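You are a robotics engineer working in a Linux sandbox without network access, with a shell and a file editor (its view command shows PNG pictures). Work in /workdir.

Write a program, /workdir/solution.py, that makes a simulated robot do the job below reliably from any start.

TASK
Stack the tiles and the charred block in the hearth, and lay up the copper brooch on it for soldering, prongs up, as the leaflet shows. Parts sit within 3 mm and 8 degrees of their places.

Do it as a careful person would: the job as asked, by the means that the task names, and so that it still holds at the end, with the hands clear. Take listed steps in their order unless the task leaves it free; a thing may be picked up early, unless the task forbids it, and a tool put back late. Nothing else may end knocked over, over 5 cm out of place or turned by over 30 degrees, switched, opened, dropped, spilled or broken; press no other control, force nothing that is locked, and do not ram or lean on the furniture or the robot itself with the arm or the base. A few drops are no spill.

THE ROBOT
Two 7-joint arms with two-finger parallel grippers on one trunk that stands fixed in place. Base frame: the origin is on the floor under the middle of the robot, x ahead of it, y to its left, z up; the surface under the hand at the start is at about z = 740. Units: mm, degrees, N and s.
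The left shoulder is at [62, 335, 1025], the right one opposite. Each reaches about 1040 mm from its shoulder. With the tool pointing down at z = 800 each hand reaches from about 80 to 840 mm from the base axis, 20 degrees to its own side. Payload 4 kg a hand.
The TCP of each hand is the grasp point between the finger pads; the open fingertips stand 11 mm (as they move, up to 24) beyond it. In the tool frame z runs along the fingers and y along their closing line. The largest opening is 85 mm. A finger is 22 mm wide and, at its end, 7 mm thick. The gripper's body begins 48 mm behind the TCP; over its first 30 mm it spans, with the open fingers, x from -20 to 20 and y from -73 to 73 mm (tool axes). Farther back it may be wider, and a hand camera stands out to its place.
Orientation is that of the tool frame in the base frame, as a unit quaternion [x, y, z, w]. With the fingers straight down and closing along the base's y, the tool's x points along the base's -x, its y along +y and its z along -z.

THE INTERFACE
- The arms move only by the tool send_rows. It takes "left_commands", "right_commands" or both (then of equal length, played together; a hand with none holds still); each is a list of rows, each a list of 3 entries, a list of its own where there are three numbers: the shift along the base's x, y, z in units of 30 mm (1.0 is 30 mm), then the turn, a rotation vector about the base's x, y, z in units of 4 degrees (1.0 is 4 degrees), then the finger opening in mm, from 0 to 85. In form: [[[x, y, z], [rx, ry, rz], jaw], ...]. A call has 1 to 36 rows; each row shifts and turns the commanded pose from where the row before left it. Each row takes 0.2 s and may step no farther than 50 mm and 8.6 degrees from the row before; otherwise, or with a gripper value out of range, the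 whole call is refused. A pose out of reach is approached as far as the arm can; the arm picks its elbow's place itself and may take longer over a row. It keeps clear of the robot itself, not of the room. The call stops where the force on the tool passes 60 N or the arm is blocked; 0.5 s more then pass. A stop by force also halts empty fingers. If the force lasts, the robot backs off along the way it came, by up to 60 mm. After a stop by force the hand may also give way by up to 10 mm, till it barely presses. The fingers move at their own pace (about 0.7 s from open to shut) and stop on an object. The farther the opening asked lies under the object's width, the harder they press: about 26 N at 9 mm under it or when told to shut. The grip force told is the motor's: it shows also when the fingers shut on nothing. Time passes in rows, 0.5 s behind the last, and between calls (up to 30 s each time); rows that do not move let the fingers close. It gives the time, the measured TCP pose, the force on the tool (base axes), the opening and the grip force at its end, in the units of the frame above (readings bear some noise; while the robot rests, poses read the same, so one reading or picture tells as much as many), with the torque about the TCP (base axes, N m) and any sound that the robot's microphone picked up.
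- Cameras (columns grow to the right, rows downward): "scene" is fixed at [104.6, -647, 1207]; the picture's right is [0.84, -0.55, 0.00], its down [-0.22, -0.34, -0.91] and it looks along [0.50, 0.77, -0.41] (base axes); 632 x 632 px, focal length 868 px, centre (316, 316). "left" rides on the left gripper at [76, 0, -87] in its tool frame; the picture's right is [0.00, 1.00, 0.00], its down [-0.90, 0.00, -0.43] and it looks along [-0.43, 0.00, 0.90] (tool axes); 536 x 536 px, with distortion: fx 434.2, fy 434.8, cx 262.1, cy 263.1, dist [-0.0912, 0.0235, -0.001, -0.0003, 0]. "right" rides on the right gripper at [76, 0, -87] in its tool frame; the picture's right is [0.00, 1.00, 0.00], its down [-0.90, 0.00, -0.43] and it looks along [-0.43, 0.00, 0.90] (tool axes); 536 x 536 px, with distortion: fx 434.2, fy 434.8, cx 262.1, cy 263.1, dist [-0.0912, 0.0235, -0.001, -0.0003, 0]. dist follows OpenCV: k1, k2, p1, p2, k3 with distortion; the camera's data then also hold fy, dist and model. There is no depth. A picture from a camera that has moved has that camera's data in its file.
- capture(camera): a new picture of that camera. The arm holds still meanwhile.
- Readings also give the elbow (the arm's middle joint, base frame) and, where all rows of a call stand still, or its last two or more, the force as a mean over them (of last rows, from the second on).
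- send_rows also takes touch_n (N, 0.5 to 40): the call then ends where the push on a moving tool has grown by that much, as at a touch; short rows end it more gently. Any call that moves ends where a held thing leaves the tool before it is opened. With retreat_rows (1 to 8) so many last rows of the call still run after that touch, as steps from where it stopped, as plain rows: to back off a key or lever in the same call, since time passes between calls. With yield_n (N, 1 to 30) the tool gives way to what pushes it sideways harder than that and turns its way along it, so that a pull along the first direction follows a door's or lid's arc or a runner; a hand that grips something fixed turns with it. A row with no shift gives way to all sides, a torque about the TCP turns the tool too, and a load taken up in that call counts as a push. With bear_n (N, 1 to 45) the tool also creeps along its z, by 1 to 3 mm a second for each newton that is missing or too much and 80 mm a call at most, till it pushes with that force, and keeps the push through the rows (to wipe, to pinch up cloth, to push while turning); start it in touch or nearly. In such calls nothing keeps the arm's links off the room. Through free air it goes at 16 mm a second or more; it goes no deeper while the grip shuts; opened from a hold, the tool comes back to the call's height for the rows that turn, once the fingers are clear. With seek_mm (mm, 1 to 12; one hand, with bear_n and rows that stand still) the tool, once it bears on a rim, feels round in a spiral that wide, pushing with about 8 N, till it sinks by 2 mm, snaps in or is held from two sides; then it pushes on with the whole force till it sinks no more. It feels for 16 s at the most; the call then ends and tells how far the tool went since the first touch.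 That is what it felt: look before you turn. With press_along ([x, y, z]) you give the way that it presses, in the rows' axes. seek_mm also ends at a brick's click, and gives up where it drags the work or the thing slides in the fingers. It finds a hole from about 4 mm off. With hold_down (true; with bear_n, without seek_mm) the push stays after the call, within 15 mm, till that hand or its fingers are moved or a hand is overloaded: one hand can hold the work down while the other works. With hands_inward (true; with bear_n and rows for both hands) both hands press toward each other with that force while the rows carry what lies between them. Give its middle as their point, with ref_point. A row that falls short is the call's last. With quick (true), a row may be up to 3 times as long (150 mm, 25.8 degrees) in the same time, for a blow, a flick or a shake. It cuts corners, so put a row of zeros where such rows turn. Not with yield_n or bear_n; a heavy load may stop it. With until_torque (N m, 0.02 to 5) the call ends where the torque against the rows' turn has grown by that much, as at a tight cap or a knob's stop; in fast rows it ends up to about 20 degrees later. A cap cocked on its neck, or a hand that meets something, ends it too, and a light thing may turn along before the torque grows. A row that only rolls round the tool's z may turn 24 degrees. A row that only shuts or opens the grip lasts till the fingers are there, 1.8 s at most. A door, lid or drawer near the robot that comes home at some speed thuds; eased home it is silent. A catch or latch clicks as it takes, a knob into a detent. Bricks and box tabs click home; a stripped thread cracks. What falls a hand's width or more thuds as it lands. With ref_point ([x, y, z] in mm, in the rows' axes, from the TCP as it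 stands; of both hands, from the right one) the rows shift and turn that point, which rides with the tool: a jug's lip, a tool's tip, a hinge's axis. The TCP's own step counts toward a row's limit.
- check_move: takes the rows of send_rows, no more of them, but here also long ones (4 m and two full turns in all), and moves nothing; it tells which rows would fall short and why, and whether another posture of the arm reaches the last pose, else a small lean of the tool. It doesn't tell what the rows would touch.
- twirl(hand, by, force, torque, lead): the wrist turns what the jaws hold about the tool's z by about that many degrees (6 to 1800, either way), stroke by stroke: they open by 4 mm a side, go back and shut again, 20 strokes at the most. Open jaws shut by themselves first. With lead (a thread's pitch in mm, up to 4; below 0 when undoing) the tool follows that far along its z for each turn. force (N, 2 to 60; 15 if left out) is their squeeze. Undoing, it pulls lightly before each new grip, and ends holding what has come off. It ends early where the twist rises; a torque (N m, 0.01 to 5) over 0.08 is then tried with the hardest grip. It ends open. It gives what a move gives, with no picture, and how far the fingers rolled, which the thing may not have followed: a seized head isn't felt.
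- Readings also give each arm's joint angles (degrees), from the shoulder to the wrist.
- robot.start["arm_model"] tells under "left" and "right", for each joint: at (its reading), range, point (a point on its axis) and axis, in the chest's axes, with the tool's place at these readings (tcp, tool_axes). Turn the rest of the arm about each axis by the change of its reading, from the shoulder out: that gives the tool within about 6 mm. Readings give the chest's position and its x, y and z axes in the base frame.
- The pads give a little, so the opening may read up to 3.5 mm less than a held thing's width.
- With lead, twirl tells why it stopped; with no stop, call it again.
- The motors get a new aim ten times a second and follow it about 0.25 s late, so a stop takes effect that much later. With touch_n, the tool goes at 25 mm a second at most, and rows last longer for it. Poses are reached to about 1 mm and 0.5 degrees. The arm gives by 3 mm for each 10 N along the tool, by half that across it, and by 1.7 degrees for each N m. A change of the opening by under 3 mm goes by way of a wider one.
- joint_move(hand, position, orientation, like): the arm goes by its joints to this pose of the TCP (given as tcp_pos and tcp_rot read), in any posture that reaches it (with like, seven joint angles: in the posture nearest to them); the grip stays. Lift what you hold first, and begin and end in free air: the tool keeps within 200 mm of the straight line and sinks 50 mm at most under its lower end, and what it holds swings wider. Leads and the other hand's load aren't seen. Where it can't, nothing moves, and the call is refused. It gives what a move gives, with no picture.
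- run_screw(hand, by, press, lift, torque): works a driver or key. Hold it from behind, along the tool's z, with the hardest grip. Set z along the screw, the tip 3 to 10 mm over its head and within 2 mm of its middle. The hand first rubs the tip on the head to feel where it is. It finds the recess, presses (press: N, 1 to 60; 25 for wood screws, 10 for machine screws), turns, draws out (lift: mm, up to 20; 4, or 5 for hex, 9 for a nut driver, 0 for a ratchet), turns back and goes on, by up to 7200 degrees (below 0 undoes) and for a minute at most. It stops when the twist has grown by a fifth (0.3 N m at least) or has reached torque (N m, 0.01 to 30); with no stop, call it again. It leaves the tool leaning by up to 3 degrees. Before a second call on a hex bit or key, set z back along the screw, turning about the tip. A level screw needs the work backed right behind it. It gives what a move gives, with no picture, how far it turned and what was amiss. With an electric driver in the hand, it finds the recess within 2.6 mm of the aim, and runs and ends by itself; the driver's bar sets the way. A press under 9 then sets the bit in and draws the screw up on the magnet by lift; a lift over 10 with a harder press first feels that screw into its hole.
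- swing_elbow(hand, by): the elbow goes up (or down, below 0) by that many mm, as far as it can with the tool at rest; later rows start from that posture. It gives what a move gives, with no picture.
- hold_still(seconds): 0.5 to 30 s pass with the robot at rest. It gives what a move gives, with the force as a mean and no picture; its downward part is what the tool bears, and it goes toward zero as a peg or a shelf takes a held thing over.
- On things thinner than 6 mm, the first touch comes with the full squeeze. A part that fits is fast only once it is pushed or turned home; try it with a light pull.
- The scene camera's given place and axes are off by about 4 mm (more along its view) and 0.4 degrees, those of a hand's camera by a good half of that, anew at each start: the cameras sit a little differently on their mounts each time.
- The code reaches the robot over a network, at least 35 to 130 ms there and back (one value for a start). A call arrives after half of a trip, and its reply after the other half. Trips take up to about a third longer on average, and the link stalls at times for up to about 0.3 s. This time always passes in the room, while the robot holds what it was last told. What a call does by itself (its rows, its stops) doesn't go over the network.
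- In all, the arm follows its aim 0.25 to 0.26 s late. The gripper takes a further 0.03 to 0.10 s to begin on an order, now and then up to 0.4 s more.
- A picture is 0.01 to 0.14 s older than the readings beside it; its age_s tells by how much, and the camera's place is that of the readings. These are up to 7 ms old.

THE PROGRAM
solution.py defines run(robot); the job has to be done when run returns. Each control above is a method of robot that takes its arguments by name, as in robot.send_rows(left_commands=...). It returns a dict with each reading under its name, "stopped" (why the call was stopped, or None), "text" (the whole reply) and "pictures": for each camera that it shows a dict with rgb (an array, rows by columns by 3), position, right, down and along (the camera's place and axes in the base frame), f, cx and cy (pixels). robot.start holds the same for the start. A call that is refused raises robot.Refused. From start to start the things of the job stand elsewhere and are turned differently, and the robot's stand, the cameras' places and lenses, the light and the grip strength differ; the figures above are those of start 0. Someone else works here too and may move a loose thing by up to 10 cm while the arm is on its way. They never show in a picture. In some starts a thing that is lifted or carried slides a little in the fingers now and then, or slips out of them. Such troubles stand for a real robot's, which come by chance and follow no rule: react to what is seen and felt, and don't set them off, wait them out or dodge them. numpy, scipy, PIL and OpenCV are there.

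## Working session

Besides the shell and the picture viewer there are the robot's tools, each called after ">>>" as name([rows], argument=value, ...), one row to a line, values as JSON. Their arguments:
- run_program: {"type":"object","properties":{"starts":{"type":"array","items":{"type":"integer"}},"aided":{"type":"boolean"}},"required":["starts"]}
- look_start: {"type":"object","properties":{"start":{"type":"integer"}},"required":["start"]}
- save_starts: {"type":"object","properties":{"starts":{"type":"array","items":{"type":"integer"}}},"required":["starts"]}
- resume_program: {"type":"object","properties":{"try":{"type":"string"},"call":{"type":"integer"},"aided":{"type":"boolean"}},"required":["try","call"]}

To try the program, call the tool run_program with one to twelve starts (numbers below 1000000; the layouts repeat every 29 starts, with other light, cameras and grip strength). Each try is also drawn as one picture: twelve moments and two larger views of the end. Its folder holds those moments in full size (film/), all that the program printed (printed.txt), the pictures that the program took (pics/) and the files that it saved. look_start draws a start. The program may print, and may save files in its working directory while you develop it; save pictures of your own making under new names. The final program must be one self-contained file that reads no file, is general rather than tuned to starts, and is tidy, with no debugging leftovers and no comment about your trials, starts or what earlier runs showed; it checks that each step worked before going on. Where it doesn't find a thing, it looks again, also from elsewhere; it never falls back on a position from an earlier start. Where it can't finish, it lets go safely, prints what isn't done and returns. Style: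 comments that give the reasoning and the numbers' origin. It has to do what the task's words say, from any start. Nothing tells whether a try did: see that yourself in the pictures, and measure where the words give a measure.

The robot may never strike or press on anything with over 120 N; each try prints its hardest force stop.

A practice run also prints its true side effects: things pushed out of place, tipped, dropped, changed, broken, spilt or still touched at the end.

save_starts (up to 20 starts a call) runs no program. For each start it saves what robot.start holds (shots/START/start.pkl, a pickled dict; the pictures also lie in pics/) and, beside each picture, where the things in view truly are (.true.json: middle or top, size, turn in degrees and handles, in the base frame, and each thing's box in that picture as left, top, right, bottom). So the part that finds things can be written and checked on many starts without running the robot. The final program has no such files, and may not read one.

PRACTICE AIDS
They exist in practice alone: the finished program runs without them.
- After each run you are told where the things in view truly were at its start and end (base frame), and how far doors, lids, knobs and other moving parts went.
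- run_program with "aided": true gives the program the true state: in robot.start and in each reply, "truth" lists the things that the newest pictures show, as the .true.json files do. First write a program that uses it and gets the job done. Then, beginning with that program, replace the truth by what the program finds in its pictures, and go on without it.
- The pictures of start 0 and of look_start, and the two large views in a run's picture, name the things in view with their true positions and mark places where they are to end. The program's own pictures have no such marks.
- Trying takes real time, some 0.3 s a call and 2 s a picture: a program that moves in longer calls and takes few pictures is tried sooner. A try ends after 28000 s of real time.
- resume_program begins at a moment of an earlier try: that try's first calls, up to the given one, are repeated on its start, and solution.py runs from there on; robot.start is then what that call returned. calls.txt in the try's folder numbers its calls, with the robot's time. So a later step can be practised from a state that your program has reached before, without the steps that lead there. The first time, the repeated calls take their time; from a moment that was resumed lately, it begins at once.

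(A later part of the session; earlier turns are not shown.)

```bash
cd /workdir && cat src/e_job.py
```

```text
# ---------------------------------------------------------------------------- holds and seats

Fitting = collections.namedtuple("Fitting", [
    "parent", "seats",  # what the part goes onto, and its poses on that
    "width",            # across the fingers, which close along the part's y
    "tips",             # how high over the part's underside the fingertips clear the seat's rim
    "gap",              # the room for each finger to open in, at the seat
    "lean",             # how far the hand may lean there and still have enough of the part
    "rim",              # how high above the seat the part catches if it misses
    "play"])            # how far it may be off and still go in

# A way to pick a part: its frame is turned about its z, the hold is the tool's pose in that frame.
Way = collections.namedtuple("Way", "cost arm turn hold skew")


def turned(seats, turns=(0, 180)):
    return [seat @ pose(yaw=turn) for seat in seats for turn in turns]


# On the ring the fingers close along the radius, where the neighbours leave room; on the plate
# they take the middle collar across the pins' line.
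RING_SEATS = [shifted(seat, z=PLATE_FLOOR) for seat in turned(RING, (90,))]
FITTINGS = {
    TILE: Fitting(HEARTH, turned(pose(x, 0, HEARTH_FLOOR, 90) for x in POCKETS),
                  width=49.6, tips=7.0, gap=3.0, lean=15, rim=4.0, play=1.2),
    BLOCK: Fitting(HEARTH, turned([pose(z=HEARTH_FLOOR + 15)]),
                   width=57.6, tips=8.0, gap=6.0, lean=20, rim=7.5, play=1.0),
    PLATE: Fitting(BLOCK, turned([pose(z=23)]),
                   width=21.2, tips=3.8, gap=1.7, lean=15, rim=8.0, play=0.8),
    TUBE: Fitting(PLATE, turned(RING_SEATS[0::2]),
                  width=12.5, tips=6.7, gap=2.2, lean=15, rim=4.0, play=0.6),
    SMALL: Fitting(PLATE, turned(RING_SEATS[1::2]),
                   width=12.0, tips=6.7, gap=2.2, lean=20, rim=4.0, play=0.6),
    LARGE: Fitting(PLATE, turned([pose(z=PLATE_FLOOR)], range(0, 360, 90)),
                   width=18.0, tips=12.0, gap=2.0, lean=20, rim=8.0, play=0.6),
}
STEPS = [TILE] * 2 + [BLOCK, PLATE] + [TUBE] * 4 + [SMALL] * 4 + [LARGE]  # the leaflet's order
PAD = 11.0  # half a finger's width
LEAFLET_MARGIN = 14  # the chart draws a leaflet this much too wide: room to be tried by touch
# Scores are near 1 for a thing that is there and under 0.35 by chance. Between the fingers or
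# before other copper, a part shows fewer of its edges.
CLEAR, DIM = 0.6, 0.45


def grasp(shape, pitch=0.0):
    """The hold on an upright part, leaning by `pitch` about the closing line."""
    fitting = FITTINGS[shape]
    # A leaning pad's lower corner must clear the seat's rim; else just the table or the plate.
    corner = fitting.tips if abs(pitch) <= fitting.lean else 1.8 + PLATE_FLOOR * (shape is PLATE)
    height = max(fitting.tips, corner + PAD * abs(np.sin(np.radians(pitch))))
    return pose(z=height, pitch=pitch) @ DOWN @ pose(z=-fingertip(fitting.width))


def opening(shape, skew=0.0):
    """The opening with which the fingers go down beside a loose part."""
    fitting, angle = FITTINGS[shape], np.radians(abs(skew))
    room = fitting.gap if shape is PLATE else 4.5
    return fitting.width / np.cos(angle) + 2 * PAD * np.tan(angle) + 2 * room


def upward(T):
    """That axis of the pose which points up the most."""
    axis = T[:3, abs(T[2, :3]).argmax()]
    return axis * np.sign(axis[2])


def settled(shape, T, level):
    """How a part that is let go in this pose comes to rest on a level face."""
    swing = np.cross(upward(T), (0, 0, 1))
    T = T.copy()
    T[:3, :3] = Rotation.from_rotvec(swing / np.sinc(np.arcsin(norm(swing)) / np.pi)).apply(
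        T[:3, :3].T).T
    return shifted(T, z=level - apply(T, shape.rims[:, :3])[:, 2].min())


def sliding(T):
    """The spread, in its own axes, of a thing that can only slide and turn on a level face."""
    vertical = abs(T[2, :3]) > 0.7
    return np.r_[np.where(vertical, 0.15, 3), np.where(vertical, 5, 0.1)]


FREE = np.repeat((4.0, 5.0), 3)  # the spread of a thing that leans on others


def fallen(thing):
    return thing.shape in SETTINGS and tilt(thing.T) > 30


def standing_poses(shape):
    return [pose(yaw=turn) for turn in ([0] if shape is TUBE else np.arange(0, 90, 7.5))]


def fallen_poses(shape):
    """A setting on its side or on its head, over the point under its middle."""
    lying = pose(z=shape.half[0], pitch=90) @ pose(z=-shape.height / 2)
    poses = [pose(yaw=turn) @ lying for turn in np.arange(0, 180 if shape is TUBE else 360, 7.5)]
    if shape is not TUBE:
        poses += [T @ pose(z=shape.height, pitch=180) for T in standing_poses(shape)]
    return poses


def attitudes(shape):
    """How a dropped part may lie, in steps of the 3 mm over which a blurred edge draws a corner."""
    if shape in SETTINGS:
        return [pose(yaw=yaw, pitch=pitch) @ pose(yaw=spin)
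                for pitch in range(0, 91 if shape is TUBE else 181, 15)
                for yaw in spaced(0, 360, 15 / (np.sin(np.radians(pitch)) + 1e-3))
                for spin in range(0, shape.period, 15)]
    spans = {TILE: ((14, 9), (24, 9), (48, 9)), BLOCK: ((12, 11), (16, 9), (40, 9)),
             PLATE: ((42, 15), (32, 9), (32, 9))}[shape]  # yaw, pitch, roll: the most, how many
    return [pose(0, 0, 0, *angles) for angles in itertools.product(
        *(np.linspace(-most, most, count) for most, count in spans))]


def middle(thing):
    return apply(thing.T, np.array([0, 0, (thing.shape or SMALL).height / 2]))


# ---------------------------------------------------------------------------- the job

class Job:
    def __init__(self, robot):
        self.arms = [Arm(robot, "left"), Arm(robot, "right")]
        self.refused = robot.Refused
        self.busy = None   # the arm that is out over the table
        self.loose = []    # the parts that are not yet in place
        self.stack = []    # the hearth and the parts that are in place
        self.ground = np.zeros(GRID.shape[:2], np.float32)  # the heights of all else
        self.table = TABLE
        self.overview = None  # the arm, its pose and its view of the hearth after the last step

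    def placed(self, shape):
        return [thing for thing in self.stack if thing.shape is shape]

    def undone(self):
        """The leaflet's steps that are still to do."""
        steps = list(STEPS)
        for thing in self.stack[1:]:
            steps.remove(thing.shape)
        return steps

    def others(self, *but):
        """The known things that may stand in a camera's way."""
        return [thing for thing in self.stack + self.loose if thing.measured and thing not in but]

    def heights(self, margin, but=None, trim=0):
        """The heights of all but one thing, widened by a margin; the ground's first trimmed."""
        things = [thing for thing in self.stack + self.loose if thing is not but]
        return grown(relief(grown(self.ground, -trim), things), margin)

    # ------------------------------------------------------------------ moving about

    def travel(self, arm, goal):
        """Takes the hand to the goal, over all that stands on the way."""
        if self.busy not in (None, arm):
            self.park(self.busy)
        self.busy = arm
        points = np.vstack([hand_points(round(arm.width)), hand_points(round(arm.jaw))])
        if arm.held:
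            points = np.vstack([points, apply(arm.grip, arm.held.shape.rims[:, :3])])
        # Any loose thing may have been moved, so the way leads over the tallest (31 mm) anywhere.
        heights = np.maximum(self.heights(16, arm.held), 28)
        for _ in range(2):  # an arm that fell short may get there once its elbow is raised
            path = [arm.tool] + arm.between(arm.tool, goal, 25, arm.winding(goal))
            path = [shifted(T, y=-arm.beyond(T)) for T in path[:-1]] + [goal]
            lifts = np.array([max(0, 9 - clearance(apply(T, points), heights)) for T in path])
            steps = np.arange(len(path))
            lifts = (lifts - 18 * abs(steps[:, None] - steps)).max(1)  # ramps, not steps
            stopped = arm.move(*(shifted(T, z=lift) for T, lift in zip(path, lifts)),
                               step=32 if arm.held else 45)
            if not stopped and lifts[-1] > 0.5:
                stopped = arm.move(goal, step=5, touch_n=3)
            if stopped:
                note('STOP', arm.tool[:3, 3], goal[:3, 3], arm.width, arm.reading[arm.name + '_contact_force'])
                raise Trouble(f"the {arm.name} hand was {stopped.split(';')[0]}")
            if norm(offset(arm.tool, goal)) < 10:
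                return
            note('SHORT', arm.tool[:3, 3], goal[:3, 3], offset(arm.tool, goal), arm.reading[arm.name + "_joint angles"])
        raise Trouble(f"the {arm.name} arm fell short of its goal")

    def park(self, arm):
        self.travel(arm, pose(380, 330 * arm.side, TABLE + 340, 60 * arm.side) @ DOWN)
        self.busy = None

    def viewpoints(self, arm, point, distance, pitches=(0, -10, -20, 45, 55)):
        """Tool poses whose camera looks at the point; as a rule 20 to 45 degrees off the vertical."""
        heights, found = self.heights(16), []
        for pitch, yaw in itertools.product(pitches, range(0, 360, 15)):
            turn = pose(yaw=yaw, pitch=pitch) @ DOWN
            camera = turn @ arm.mount
            T = shifted(turn, *point - distance * camera[:3, 2] - camera[:3, 3])
            if arm.reaches(T) and clearance(apply(T, hand_points(OPEN)), heights) > 20:
                found.append(T)
        return found

    def effort(self, arm, T):
        """A rough cost of going there, in mm of travel."""
        return (apart(arm.tool, T) + abs(arm.winding(T))
                + 3 * tilt(T @ DOWN) + 300 * (self.busy not in (None, arm)))

    def look_from(self, arm, T):
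        arm.jaw = OPEN
        self.travel(arm, T)
        return arm.look()

    def look_at(self, point, distance, unlike=()):
        """A picture of the point from the handiest side, or from another than in these views."""
        def cost(arm, T):
            along = (T @ arm.mount)[:3, 2]
            return self.effort(arm, T) - 1500 * min(
                [0.6] + [norm(along - view.T[:3, 2]) for view in unlike])

        choices = [(arm, T) for arm in self.arms for T in self.viewpoints(arm, point, distance)]
        return self.look_from(*min(choices, key=lambda choice: cost(*choice))) if choices else None

    # ------------------------------------------------------------------ finding things

    def survey(self, failures):
        """Charts the table from 320 mm up, over the leaflet's top; each time from elsewhere."""
        change, stray = self.stray() if self.overview else (0, None)
        views, aside = [], (0, 45, -30)[failures % 3]
        for arm in sorted(self.arms, key=lambda arm: arm is not self.busy):
            for x, y, yaw in ((430, 110, 5), (600, 110, 10), (600, 330, 35), (430, 330, 35)):
                views.append(self.look_from(arm, pose(x, (y + aside) * arm.side, TABLE + 320,
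                                                      (yaw + aside / 6) * arm.side) @ DOWN))
        self.busy = None  # both hands now stand high and apart
        # Light and shade alone change the view by up to 0.2. A change that has twice led nowhere
        # may be no part, so it is once left out.
        strays = [stray] * (change > 0.25 and failures != 3)
        wanted = [shape for shape in self.undone()[len(strays):] if shape not in SETTINGS]
        found, self.ground, wall = chart(views, wanted + [HEARTH] * (not self.stack),
                                         self.stack + strays)
        self.arms[0].wall = max(wall, 480)  # the hand has just been that far
        note('wall', wall)
        self.stack += [thing for thing in found if thing.shape is HEARTH]
        self.loose = [thing for thing in found if thing.shape is not HEARTH]
        # Copper on copper shows less: if a part is missing, a fainter change is worth a look.
        missing = len(self.loose) < len(self.undone()) and change > 0.12 and failures != 3
        self.loose += [stray] if missing else strays
        note('survey', len(self.loose), len(self.undone()), [((t.shape.name[:5] if t.shape else '?'), *t.T[:2, 3].round().astype(int).tolist()) for t in found])

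    def stray(self):
        """How much the view of the hearth has changed, and the part if it has dropped there."""
        arm, T, before, loose = self.overview
        view, shape = self.look_from(arm, T), self.undone()[0]
        levels = self.table + relief(np.zeros_like(self.ground), self.stack)
        points = np.dstack([GRID, levels + shape.height / 2])
        change = sample(view.changes(before, self.stack[-1].T[:3, 3]), view.project(points))
        # Nothing is known of what is out of view, nor of where the part was taken from.
        change *= view.shows(points.reshape(-1, 3)).reshape(change.shape) & ~grown(loose, 10)
        near = cv2.GaussianBlur(change, (0, 0), shape.half[1] / 2 / CELL)
        near *= footprint(HEARTH, self.stack[0].T, GRID, 6)
        # A large part is outlined where its shadow ends, a setting by its strongest change.
        changed = near >= 0.8 * near.max() if shape in SETTINGS else grown(grown(change > 0.2, 4), -4)
        piece = max(blobs(changed), key=lambda piece: near[piece].max(), default=None)
        if piece is None:
            return 0, None
        xy, sides, yaw = cv2.minAreaRect(GRID[piece].astype(np.float32))
        T = pose(*xy, np.median(levels[piece]), yaw + 90 * (sides[0] < sides[1]))
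        note('stray', view, shape, T, near.max(), np.array(sides))
        return float(near.max()), Thing(shape, T, propped=True)

    def look_around(self, arm, point):
        """Pictures of the point from as different sides as the arm can reach."""
        poses, views = [], []
        for distance in (290, 200, 270, 190):
            choices = self.viewpoints(arm, point, distance)
            if choices:
                poses.append(max(choices, key=lambda T: min(
                    (norm(T[:3, :3] - U[:3, :3]) for U in poses), default=-self.effort(arm, T))))
                views.append(self.look_from(arm, poses[-1]))
        return views

    def calibrate(self):
        """Finds the hearth's exact pose together with how each camera really sits."""
        hearth = self.stack[0]
        self.arms[0].askew = self.arms[1].askew = np.zeros(6)
        taken = [(k, view, view.T) for k in (1, 0)
                 for view in self.look_around(self.arms[k], hearth.T[:3, 3])]
        x = np.r_[np.zeros(12), hearth.T[:3, 3], heading(hearth.T)]

        def camera(x, k, given):
            return nudged(given, x[6 * k:6 * k + 6])

        def misfit(x):
            # The task gives the mounts' errors: about 2.5 mm and 0.25 degrees.
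            return np.concatenate(
                [scale @ offset(seen, inv(camera(x, k, given))
                                @ (view.fingers.T if shape is PADS else pose(*x[12:])))
< truncated lines 292-510 >
...attitude):
        """Free places on the table for the held part, near to both the hand and the hearth."""
        part, hearth = arm.held, self.stack[0].T
        near = self.heights(10, part)
        room = CELL * cv2.distanceTransform((near == 0).astype(np.uint8), cv2.DIST_L2, 5)
        free = (room > norm(part.shape.half) + 15) & (GRID[..., 0] > 390)  # the table's front
        hand = apply(inv(arm.grip), hand_points(round(arm.opened)))
        low = apply(attitude, np.vstack([hand, part.shape.rims[:, :3]]))[:, 2].min()
        facing = heading(arm.tool @ arm.grip @ inv(attitude))
        for xy in sorted(GRID[::14, ::14][free[::14, ::14]], key=lambda xy: (
                norm(xy - arm.tool[:2, 3]) + 1.2 * norm(xy - hearth[:2, 3])))[:120]:
            for turn in sorted(range(-180, 180, 30), key=abs):
                place = pose(*xy, self.table - low, facing + turn) @ attitude
                T = place @ inv(arm.grip)
                if arm.reaches(T, lift=40) and clearance(apply(place, hand), near) > -2:
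                    yield place

    def spot(self, arm, attitude):
        """A free place from which, if that can be had, a hand takes the part straight on."""
        part, places = arm.held, []
        for place in self.spots(arm, attitude):
            if sum(apart(place, other) < 1 for other in places) < 3 or fallen(part):
                places.append(place)
                part.T = settled(part.shape, place, self.table)
                if self.rightings(part) if fallen(part) else self.route(part):
                    return place
        if not places:
            raise Trouble(f"there is no room to set the {part.shape.name} down")
        return places[0]

    # ------------------------------------------------------------------ handling

    def pick(self, part, way):
        arm, shape, fitting = way.arm, part.shape, FITTINGS[part.shape]
        part.T = part.T @ pose(yaw=way.turn)  # it looks the same so, and lies as the hold wants
        hold = pose(yaw=way.skew) @ way.hold
        note('PICK', shape.name, arm.name, part.T[:2, 3], way.turn, 'lean %.0f' % tilt(part.T @ hold @ DOWN), way.skew)
        arm.jaw = arm.opened = opening(shape, way.skew)
        spread = FREE if part.propped else sliding(part.T)
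        for _ in range(3):
            self.travel(arm, shifted(part.T @ hold, *(shape.height + 6) * upward(part.T)))
            if not self.remeasure(arm.look(), part, 5, spread, (-2, -1, 0, 1, 2), DIM if fallen(part) else CLEAR):
                raise Trouble(f"the {shape.name} is no longer where it was")
            goal = part.T @ hold
            stopped = arm.move(shifted(goal, *shape.height * upward(part.T)), goal, step=2, touch_n=2)
            note('at depth', offset(goal, arm.tool), bool(stopped))
            if not stopped:
                break
            if arm.tool[2, 3] < goal[2, 3] + 1.5:  # the fingertips met what the part rests on
                arm.move(shifted(arm.tool, z=1.2))
                break
        else:
            raise Trouble(f"the fingers touch something on their way down to the {shape.name}")
        arm.set_jaw(fitting.width - 9)
        note('closed', arm.width, arm.reading[arm.name + '_grip_force'], arm.reading[arm.name + '_contact_force'])
        # The pads give, so that the opening reads up to 3.5 mm less than the part's width.
        if not -4.5 < arm.width - fitting.width < 2 + arm.opened - opening(shape):
            raise Trouble(f"the fingers shut to {arm.width:.1f} mm on the {shape.name}")
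        view = arm.look()
        # The pads have centred the part, and turned it into line as far as friction lets them.
        aimed = arm.tool @ inv(way.hold)
        part.T = nudged(aimed, offset(aimed, part.T) * (1, 0, 1, 0, 1, 0))
        spread = np.maximum(0.6 * spread, 0.25)
        turns = range(min(0, -way.skew) - 1, max(0, -way.skew) + 2)
        if not self.remeasure(view, part, 4 + abs(way.skew) / 3, spread, turns):
            raise Trouble(f"the {shape.name} does not show between the fingers")
        arm.held, arm.grip = part, inv(arm.tool) @ part.T

    def check_grip(self, arm, view):
        """Measures the held part anew; tells whether it has stayed put between the pads."""
        part, others = arm.held, self.others(arm.held)
        expected = part.T = arm.tool @ arm.grip
        guesses = [expected @ pose(pitch=pitch) for pitch in range(-12, 13, 3)]
        score, T = 0, expected
        for _, T in scan([view], part.shape, guesses, 5, others, axes=expected[:3, 1:3].T)[:1]:
            score, T, _ = fit([view], part.shape, T, (0.3, 0.3, 0.5, 0.5, 3, 1), others, expected)
        note('grip', view, part.shape, T, score, offset(expected, T), arm.width)
        if score < DIM:
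            return False
        part.T, arm.grip = T, inv(arm.tool) @ T
        # A slide along the camera's line of sight does not show, so a part that slid is set down.
        return norm(offset(expected, T) / (1, 1, 1, 3, 3, 3)) < 2

    def lower(self, arm, place, beyond):
        """Lowers the held part onto the place till it touches; gives how high above it that is."""
        above = (arm.tool @ arm.grip)[2, 3] - place[2, 3]
        goal = place @ inv(arm.grip)
        # Rows of 0.6 mm keep the push to a few N in the 0.25 s that a stop takes.
        stopped = arm.move(shifted(goal, z=above - 1.2), shifted(goal, z=-beyond),
                           step=0.6, touch_n=1.5)
        note('lowered', offset(place, arm.tool @ arm.grip), arm.reading[arm.name + '_contact_force'], stopped and stopped[:16])
        if not arm.holds():
            raise Trouble(f"the {arm.held.shape.name} slipped from the fingers")
        return (arm.tool @ arm.grip)[2, 3] - place[2, 3]

    def let_go(self, arm, jaw):
        part = arm.held
        part.T = arm.tool @ arm.grip
        arm.set_jaw(jaw)
        arm.held = None
        arm.move(shifted(arm.tool, z=4), shifted(arm.tool, z=part.shape.height + 12), step=8)

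    def set_down(self, arm, attitude=np.eye(4)):
        """Puts the held part on the table, where it will be measured anew."""
        part, place = arm.held, self.spot(arm, attitude)
        note('SET DOWN', place[:3, 3])
        self.travel(arm, shifted(place, z=38) @ inv(arm.grip))
        self.check_grip(arm, arm.look())
        arm.move(shifted(place, z=10) @ inv(arm.grip), step=4, touch_n=2)
        self.lower(arm, place, beyond=8)
        self.let_go(arm, arm.opened)
        part.T = pose(*middle(part)[:2], self.table, heading(part.T))
        part.shape = None if part.shape in SETTINGS else part.shape
        part.measured = part.propped = False
        self.identify([arm.look()], part)

    def seat(self, arm, seat):
        """Brings the held part into the seat and leaves it there."""
        part, fitting = arm.held, FITTINGS[arm.held.shape]
        parent = self.placed(fitting.parent)[0]
        note('SEAT', part.shape.name, arm.name)
        self.travel(arm, shifted(parent.T @ seat, z=fitting.rim + 24) @ inv(arm.grip))
        for _ in range(8):  # the arm scatters by as much as the seat has play
            place, aim = self.line_up(arm, parent, seat)
            if self.lower(arm, aim, beyond=2.5) < fitting.rim / 2 - 0.6:
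                break
            arm.move(shifted(arm.tool, z=3.5), step=2)
        else:
            raise Trouble(f"the {part.shape.name} did not go into its seat")
        self.let_go(arm, fitting.width + 2 * fitting.gap)
        self.loose.remove(part)
        self.stack.append(part)
        part.T, part.seat = place, seat
        self.review()

    def line_up(self, arm, parent, seat):
        """Steers the held part to just over the seat's rim; gives the seat and where to aim."""
        part, fitting = arm.held, FITTINGS[arm.held.shape]
        for look in itertools.count():
            view = arm.look()
            if not self.check_grip(arm, view):
                raise Trouble(f"the {part.shape.name} has moved in the fingers")
            if not self.remeasure(view, parent, 2, (1.5, 1.5, 0.3, 0.15, 0.15, 1)):
                raise Trouble(f"the {parent.shape.name} does not show")
            place = parent.T @ seat
            miss = offset(place, part.T)
            note('miss', miss)
            # The arm overshoots small corrections, so only 0.6 of each is asked for.
            aim = nudged(place, np.clip(0.4 * miss, -0.4, 0.4) * (1, 1, 0, 1, 1, 1))
            if look == 4 or (miss[2] < fitting.rim + 7 and norm(miss[:2]) < fitting.play):
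                return place, aim
            # It also ignores steps under 0.7 mm, so each correction comes with one in height.
            height = fitting.rim + (2.5 if miss[2] > fitting.rim + 3.3 else 4)
            arm.move(shifted(aim, z=height) @ inv(arm.grip), step=3, touch_n=2)

    def in_seat(self, view, part):
        """Whether the picture shows the part within the 3 mm and 8 degrees that the task allows."""
        place = part.T = self.placed(FITTINGS[part.shape].parent)[0].T @ part.seat
        shows = self.remeasure(view, part, 2, (1, 1, 0.3, 0.3, 0.3, 3), (-3, -1.5, 0, 1.5, 3))
        return shows and apart(place, part.T) < 3 and abs(offset(place, part.T)[5]) < 8

    def review(self):
        """Checks the work, and keeps a view from straight above in case a part drops on it."""
        point = np.r_[self.stack[0].T[:2, 3], self.stack[-1].T[2, 3]]
        close, views = bool(self.placed(PLATE)), []
        # From straight above an empty collar looks like a setting, so these views are slanted.
        doubts = [part for part in self.stack[1:] if part.shape in SETTINGS + (self.stack[-1].shape,)]
        while doubts and len(views) < 3:
            views.append(self.look_at(point, 175 if close else 260, views))
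            doubts = [part for part in doubts if not self.in_seat(views[-1], part)]
        note('REVIEW', len(views))
        if doubts:
            self.stack = [part for part in self.stack if part not in doubts]
            raise Trouble(f"the {doubts[0].shape.name} does not sit in its place")
        arm, T = min(((arm, T) for arm in self.arms  # the camera leans by 25 degrees on its mount
                      for T in self.viewpoints(arm, point, 215 if close else 350, (25, 15, 5))),
                     key=lambda choice: self.effort(*choice) - 20 * tilt(choice[1] @ DOWN))
        loose = relief(np.zeros_like(self.ground), self.loose) > 0
        self.overview = arm, T, self.look_from(arm, T), loose

    def rescue(self, part):
        """Pinches a setting that allows no better hold, and takes it to a free place."""
        shape = part.shape
        jaw = round(2 * norm([shape.half[0], shape.height / 2])) + 6  # its diagonal, and the error
        choices = self.pinches(part, jaw, 0) or self.pinches(part, jaw, LEAFLET_MARGIN)
        if not choices:
            return False
        _, arm, T = min(choices, key=lambda choice: choice[0])
        note('RESCUE', shape.name, part.measured, middle(part), 'yaw lean', heading(T @ DOWN), tilt(T @ DOWN), apply(inv(T @ pose(z=fingertip(jaw))), middle(part)))
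        arm.jaw = arm.opened = jaw
        self.travel(arm, shifted(T, z=shape.height + 10))
        note('over', arm.look(), shape, part.T, 0)
        if arm.move(T, step=1.5, touch_n=2):
            if arm.tool[2, 3] > T[2, 3] + 3:
                raise Trouble(f"the fingers touch something on their way down to the {shape.name}")
            arm.move(shifted(arm.tool, z=1.2))
        arm.set_jaw(FITTINGS[shape].width - 9)
        note('closed', arm.width, offset(T, arm.tool))
        if arm.width < FITTINGS[shape].width - 4:
            raise Trouble(f"the fingers shut to {arm.width:.1f} mm on the {shape.name}")
        arm.held, arm.grip = part, inv(arm.tool) @ part.T
        self.set_down(arm, inv(pose(*middle(part))) @ part.T)
        return True

    def handle(self, part):
        """Takes the part to its seat, or else to where that can be done; tells if it could."""
        if tilt(part.T) < 5 and (route := self.route(part)):
            way, seat = route
            self.pick(part, way)
            self.seat(way.arm, seat)
            return True
        choices = self.rightings(part) if fallen(part) else [
            (way, np.eye(4)) for way in self.ferries(part)]
        for way, attitude in choices[:1]:
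            self.pick(part, way)
            self.set_down(way.arm, attitude)
        return bool(choices) or (part.shape in SETTINGS and self.rescue(part))

    def advance(self, shape):
        """One move toward the next step of the leaflet."""
        for stray in [thing for thing in self.loose if thing.propped and not thing.measured]:
            self.inspect(stray)
            if stray.measured and self.handle(stray):
                return
            if shape in SETTINGS and not stray.measured:  # it leans on something, about so high
                stray.T = shifted(stray.T, z=shape.half[0] - shape.height / 2)
                if self.rescue(stray):
                    return
            raise Trouble(f"neither hand can get at the dropped {shape.name}")
        found = False
        for part in self.find(shape):
            found = True
            if self.handle(part):
                return
        raise Trouble(f"neither hand can get at the {shape.name}" if found else
                      f"no {shape.name} was found")

    def recover(self):
        """Leaves nothing in the fingers and lifts the hand clear."""
        arm = self.busy
        if arm is None:
            return
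        if arm.holds():
            with contextlib.suppress(Trouble):
                self.set_down(arm)
        arm.held = None
        arm.set_jaw(max(arm.jaw, arm.width + 6))
        arm.move(shifted(arm.tool, z=50), step=15)

    def work(self):
        failures, charted = 0, False
        while self.undone() and failures < 5:
            try:
                if not charted:
                    self.survey(failures)
                    charted = True
                if not self.stack:
                    raise Trouble("the hearth was not found")
                if not self.stack[0].measured:
                    self.calibrate()
                    self.review()
                steps = self.undone()
                for _ in range(8):
                    self.advance(steps[0])
                    if self.undone() != steps:
                        break
                else:
                    raise Trouble(f"the {steps[0].name} cannot be brought to its seat")
                failures = 0
            except (Trouble, self.refused) as trouble:
                note('TROUBLE', str(trouble))
                print(f"Looking again, since {trouble}.")
                failures, charted = failures + 1, False
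                self.recover()
        if self.busy:
            self.busy.move(shifted(self.busy.tool, z=60))
        print("Not done:", ", ".join(shape.name for shape in self.undone()) or "nothing")


def run(robot):
    Job(robot).work()
```

```bash
cd /workdir && sed -n 288,515p src/e_job.py
```

```text
            # The task gives the mounts' errors: about 2.5 mm and 0.25 degrees.
            return np.concatenate(
                [scale @ offset(seen, inv(camera(x, k, given))
                                @ (view.fingers.T if shape is PADS else pose(*x[12:])))
                 for k, view, given, shape, seen, scale in sightings]
                + [x[:12] / np.tile(np.repeat((2.5, 0.25), 3), 2), [x[14] - TABLE]])

        # The pads fix the near range, where the grasps take place. They come first, since the
        # hearth's many parallel edges are easily taken for one another.
        for shapes in ([PADS], [PADS, HEARTH], [PADS, HEARTH]):
            sightings = []
            for (k, view, given), shape in itertools.product(taken, shapes):
                view.T = camera(x, k, given)
                if shape is PADS:
                    guesses = [view.fingers.T @ pose(z=z) for z in range(-8, 9)]
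                    best = scan([view], PADS, guesses, 6, axes=view.fingers.T[:3, :2].T)
                    spread, floor = (3, 3, 3, 0.2, 0.2, 0.2), (0.5, 0.2, 0.8, 2, 2, 1)
                else:
                    guesses = [pose(*x[12:]) @ pose(yaw=turn) for turn in np.arange(-4, 4.1, 0.8)]
                    best = scan([view], HEARTH, guesses, 10)
                    spread, floor = (4, 4, 4, 1, 1, 2), (0.2, 0.2, 0.4, 0.2, 0.2, 0.05)
                score, T, weight = fit([view], shape, best[0][1], spread) if best else (0, 0, 0)
                note('calib', view, shape, T, score)
                if score > CLEAR:
                    sightings.append((k, view, given, shape, inv(view.T) @ T, root(weight, floor)))
            x = least_squares(misfit, x, loss="soft_l1", f_scale=2.0).x
            note('calibrated', x, 'rms', np.sqrt(np.mean(misfit(x) ** 2)).round(2))
        if sum(sighting[3] is HEARTH for sighting in sightings) < 3:
            self.stack = []
            raise Trouble("the hearth could not be measured")
        self.arms[0].askew, self.arms[1].askew = x[:6], x[6:12]
        hearth.T, hearth.measured, self.table = pose(*x[12:]), True, x[14]

    def tumbled(self, views, thing):
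        """Fits of a part that may lean on other things, as (score, pose)."""
        shape, others, rough = thing.shape, self.others(thing), [view.blurred() for view in views]
        heights, guesses = self.heights(0, thing), []
        for attitude in attitudes(shape):
            T = thing.T @ attitude @ pose(z=-shape.height / 2)
            guesses.append(shifted(T, z=-clearance(apply(T, shape.rims[:, :3]), heights)))
        best = scan(rough, shape, guesses, 6 if shape in SETTINGS else 11, others, np.eye(3))
        return [fit(views, shape, fit(rough, shape, T, FREE, others)[1], FREE, others)[:2]
                for _, T in best[:12]]

    def identify(self, views, thing):
        """Tells a charted thing's kind and exact pose from close pictures, if it can."""
        others = self.others(thing)
        origin = pose(*thing.T[:2, 3], thing.T[2, 3] if thing.propped else self.table, heading(thing.T))

        def matches(shape, poses):
            # The chart is good to about a tenth of a thing's length.
            best = scan(views, shape, [origin @ T for T in poses], max(8, shape.half[0] / 4.5), others)
            return [(*fit(views, shape, T, FREE if thing.propped else sliding(T), others)[:2],
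                     shape, thing.propped) for _, T in best[:2]]

        if thing.propped and len(views) < 3:  # from one side, a tilt is easily taken for a shift
            return False
        if thing.shape in (TILE, BLOCK, PLATE):
            turns = range(0, 90, 2) if thing.shape is PLATE else np.arange(-9, 9.1, 0.75)
            found = matches(thing.shape, [pose(yaw=turn) for turn in turns])
        else:
            kinds = [thing.shape] if thing.shape else SETTINGS
            found = [match for shape in kinds for match in matches(shape, standing_poses(shape))]
            if all(match[0] < 0.95 for match in found):
                found += [match for shape in kinds for match in matches(shape, fallen_poses(shape))]
        if thing.shape and len(views) == 3 and all(match[0] < 0.85 for match in found):
            # With three more freedoms any fit scores a little higher.
            found += [(score - 0.05, T, thing.shape, True) for score, T in self.tumbled(views, thing)]
        score, T, shape, propped = max(found, key=lambda match: match[0], default=(0,) * 4)
        note('identify', views[-1], shape, T, score, len(views), [(f[2].name[:3], round(float(f[0]), 2)) for f in found][::2], 'TILT %.0f' % tilt(T) if shape and tilt(T) > 1 else '', 'PROPPED' * propped)
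        # A wrong kind or attitude can look good from one side, but not from three.
        if score < (0.85, 0.75, CLEAR)[len(views) - 1]:
            return False
        if shape is PLATE and not propped:  # only its two holes tell one quarter turn from the next
            holes = scan(views, PIN_HOLES, turned([T], (0, 90)), 0.4, [Thing(PLATE, T)])
            note('holes', [round(float(h[0]), 2) for h in holes])
            if not holes or holes[0][0] < CLEAR:
                return False
            T = T @ pose(yaw=offset(T, holes[0][1])[5])
        thing.shape, thing.T, thing.measured, thing.propped = shape, T, True, propped
        return True

    def inspect(self, thing):
        """Takes close looks at a charted thing, and at the settings that show beside it."""
        views = []
        while not thing.measured and len(views) < 3:
            view = self.look_at(middle(thing), 230 if thing.shape in (TILE, BLOCK) else 160, views)
            if not view:
                return
            views.append(view)
            self.identify(views, thing)
        for other in [other for other in self.loose if other.shape is None and thing.measured]:
            around = other.T[:3, 3] + 25 * np.r_[np.eye(3), -np.eye(3)[:2]]
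            if thing.shape not in SETTINGS and footprint(thing.shape, thing.T, other.T[:2, 3], 5):
                self.loose.remove(other)  # the chart took an end of this part for a setting
            elif (norm(other.T[:3, 3] - view.T[:3, 3]) < 210
                  and view.shows(around, self.others()).all()):
                self.identify([view], other)

    def find(self, shape):
        """The loose parts of this kind, the nearest to the hearth first; inspects as it goes."""
        offered = []
        while True:
            left = [thing for thing in self.loose if thing not in offered
                    and (thing.shape is shape or (thing.shape is None and shape in SETTINGS))]
            if not left:
                return
            thing = min(left, key=lambda t: (not t.measured, apart(t.T, self.stack[0].T)))
            if thing.measured:
                offered.append(thing)
                yield thing
                continue
            self.inspect(thing)
            if not thing.measured:  # whatever it is, it stays in the way
                self.loose.remove(thing)
                self.ground = relief(self.ground, [thing])

    def remeasure(self, view, thing, reach, spread, turns=(0,), least=DIM):
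        """Fits a known thing anew; tells whether it is still about there."""
        others, score, T = self.others(thing), 0, thing.T
        guesses = [nudged(thing.T, np.r_[0, 0, 0, turn * thing.T[2, :3]]) for turn in turns]
        for _, T in scan([view], thing.shape, guesses, reach, others, pull=0.03)[:1]:
            score, T, _ = fit([view], thing.shape, T, spread, others, prior=thing.T)
        note('remeasure', view, thing.shape, T, score, offset(thing.T, T))
        if score > least:
            thing.T = T
        return score > least

    # ------------------------------------------------------------------ planning

    def ways(self, part, holds, turns=None, skews=(0,), trim=0):
        """The ways to pick the part with one of these holds, the easiest first."""
        shape, found = part.shape, []
        near, wide = self.heights(3, part, trim), self.heights(10, part)
        for turn, hold, skew in itertools.product(
                turns or range(0, 360, shape.period), holds, skews):
            T = part.T @ pose(yaw=turn + skew) @ hold
            arms = [arm for arm in self.arms if arm.reaches(T, lift=35)]
            if not arms:
                continue
            points = apply(T, hand_points(round(opening(shape, skew))))
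            if skew:  # the fingers turn the part into line as they close
                points = np.vstack([points, apply(part.T @ pose(z=1, yaw=skew), shape.rims[:, :3])])
            if clearance(points, near) > 0:
                cost = (12 * tilt(T @ DOWN) + 20 * abs(skew) + 5 * abs(hold[0, 3])
                        + 300 * (clearance(points, wide) < 0))
                found += [Way(cost + 0.3 * self.effort(arm, T), arm, turn, hold, skew)
                          for arm in arms]
        return sorted(found, key=lambda way: way.cost)

    def seats(self, arm, shape, grip):
        """The free seats that the arm reaches with this grip, as poses on their parent."""
        fitting, ground = FITTINGS[shape], grown(self.ground, 8)
        parent, found = self.placed(fitting.parent)[0], []
        for seat in fitting.seats:
            T = parent.T @ seat @ inv(grip)
            if (all(apart(parent.T @ seat, thing.T) > 10 for thing in self.placed(shape))
                    and arm.reaches(T, lift=35)
                    and clearance(apply(T, hand_points(round(fitting.width))), ground) > 5):
                found.append(seat)
        return sorted(found, key=lambda seat: self.effort(arm, parent.T @ seat @ inv(grip)))

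    def route(self, part):
        """A way to pick the part, and a seat that the arm reaches with that hold; else None."""
        lean = FITTINGS[part.shape].lean
        for way in self.ways(part, [grasp(part.shape, pitch) for pitch in range(-lean, lean + 1, 5)]):
            for seat in self.seats(way.arm, part.shape, inv(way.hold)):
                return way, seat
        return None

    def ferries(self, part):
        """The ways to pick an awkward part: a leaning hand reaches farther, if need be askew."""
        shape, long = part.shape, part.shape in (TILE, BLOCK)
        holds = [grasp(shape, pitch) for pitch in range(-50, 56, 5)]
        if long:  # its middle may lie right beside something, its edge on the hearth's floor
            holds += [pose(x * shape.half[0], 0, z) @ grasp(shape, pitch) for pitch in (-25, 0, 25)
                      for x in (-0.7, -0.5, -0.25, 0, 0.25, 0.5, 0.7) for z in (0, 2.5)]
        turns = range(0, 360, 90) if shape is PLATE else None  # each side of its collar
        skews = (-10, 10, -20, 20, -28, 28) * long
        return (self.ways(part, holds, turns) or self.ways(part, holds, turns, skews)
                or self.ways(part, holds, turns, (0, *skews), LEAFLET_MARGIN))

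    def rightings(self, part):
        """Ways to pick a fallen setting, with its attitude after a swing about the closing line.

        The hand leans by over 30 degrees before and after; the part tips the last 15 by itself.
        """
        shape, found = part.shape, []
        reserve = middle(part)[2] - apply(part.T, shape.rims[:, :3])[:, 2].min() - 1.8
        for turn, lean in itertools.product(range(0, 360, 90), (-35, -28, 40, 45, 50)):
            T = part.T @ pose(yaw=turn)
            frame = pose(*middle(part), np.degrees(np.arctan2(-T[0, 1], T[1, 1])))
            attitude = pose(pitch=-75 * np.sign(lean)) @ inv(frame) @ T
            rise = abs(attitude[2, 2]) if shape is TUBE else attitude[2, 2] - T[2, 2]
            if abs(T[2, 1]) > 0.2 or rise < 0.5:
                continue
            # The part's middle lies 1.5 mm within the pads' end, as far from their lower corner
            # as the table allows: then their other corner hangs least low after the swing.
            angle = np.radians(lean)
            inward = min(PAD, (reserve - 1.5 * np.cos(angle)) / abs(np.sin(angle)))
            hold = inv(T) @ frame @ pose(pitch=lean) @ DOWN @ pose(
                np.sign(lean) * (PAD - inward), 0, 1.5 - fingertip(FITTINGS[shape].width))
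            found += [(way.cost - 15 * lean, way, attitude)
                      for way in self.ways(part, [hold], [turn])]
        return [choice[1:] for choice in sorted(found, key=lambda choice: choice[0])]

    def pinches(self, part, jaw, trim):
        """The ways to pinch a setting anyhow, as (cost, arm, tool pose)."""
        heights, found = self.heights(2, part, trim), []
        # The fingers must close over all that is known, so that they can only take this part.
        hand = np.vstack([hand_points(width) for width in (jaw, jaw // 2 + 3, 6)])
        for yaw, lean, aside, depth in itertools.product(
                range(0, 360, 15), (0, -20, 20, -35, 35, 50), (0, -4, 4, -8, 8), (3, 1, -1, -3)):
            T = pose(*middle(part), yaw, lean) @ DOWN @ pose(aside, 0, depth - fingertip(jaw))
            # A hold across two faces is steadier than one across two corners.
            across = np.ptp(apply(part.T, part.shape.rims[:, :3]) @ T[:3, 1]) * part.measured
            cost = 8 * abs(lean) + 12 * abs(aside) - 70 * depth + 40 * across
            arms = [arm for arm in self.arms if arm.reaches(T, lift=35)]
            if arms and clearance(apply(T, hand), heights) > 1.5:
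                found += [(cost + 0.2 * self.effort(arm, T), arm, T) for arm in arms]
        return found

    def spots(self, arm, attitude):
        """Free places on the table for the held part, near to both the hand and the hearth."""
        part, hearth = arm.held, self.stack[0].T
        near = self.heights(10, part)
        room = CELL * cv2.distanceTransform((near == 0).astype(np.uint8), cv2.DIST_L2, 5)
        free = (room > norm(part.shape.half) + 15) & (GRID[..., 0] > 390)  # the table's front
```

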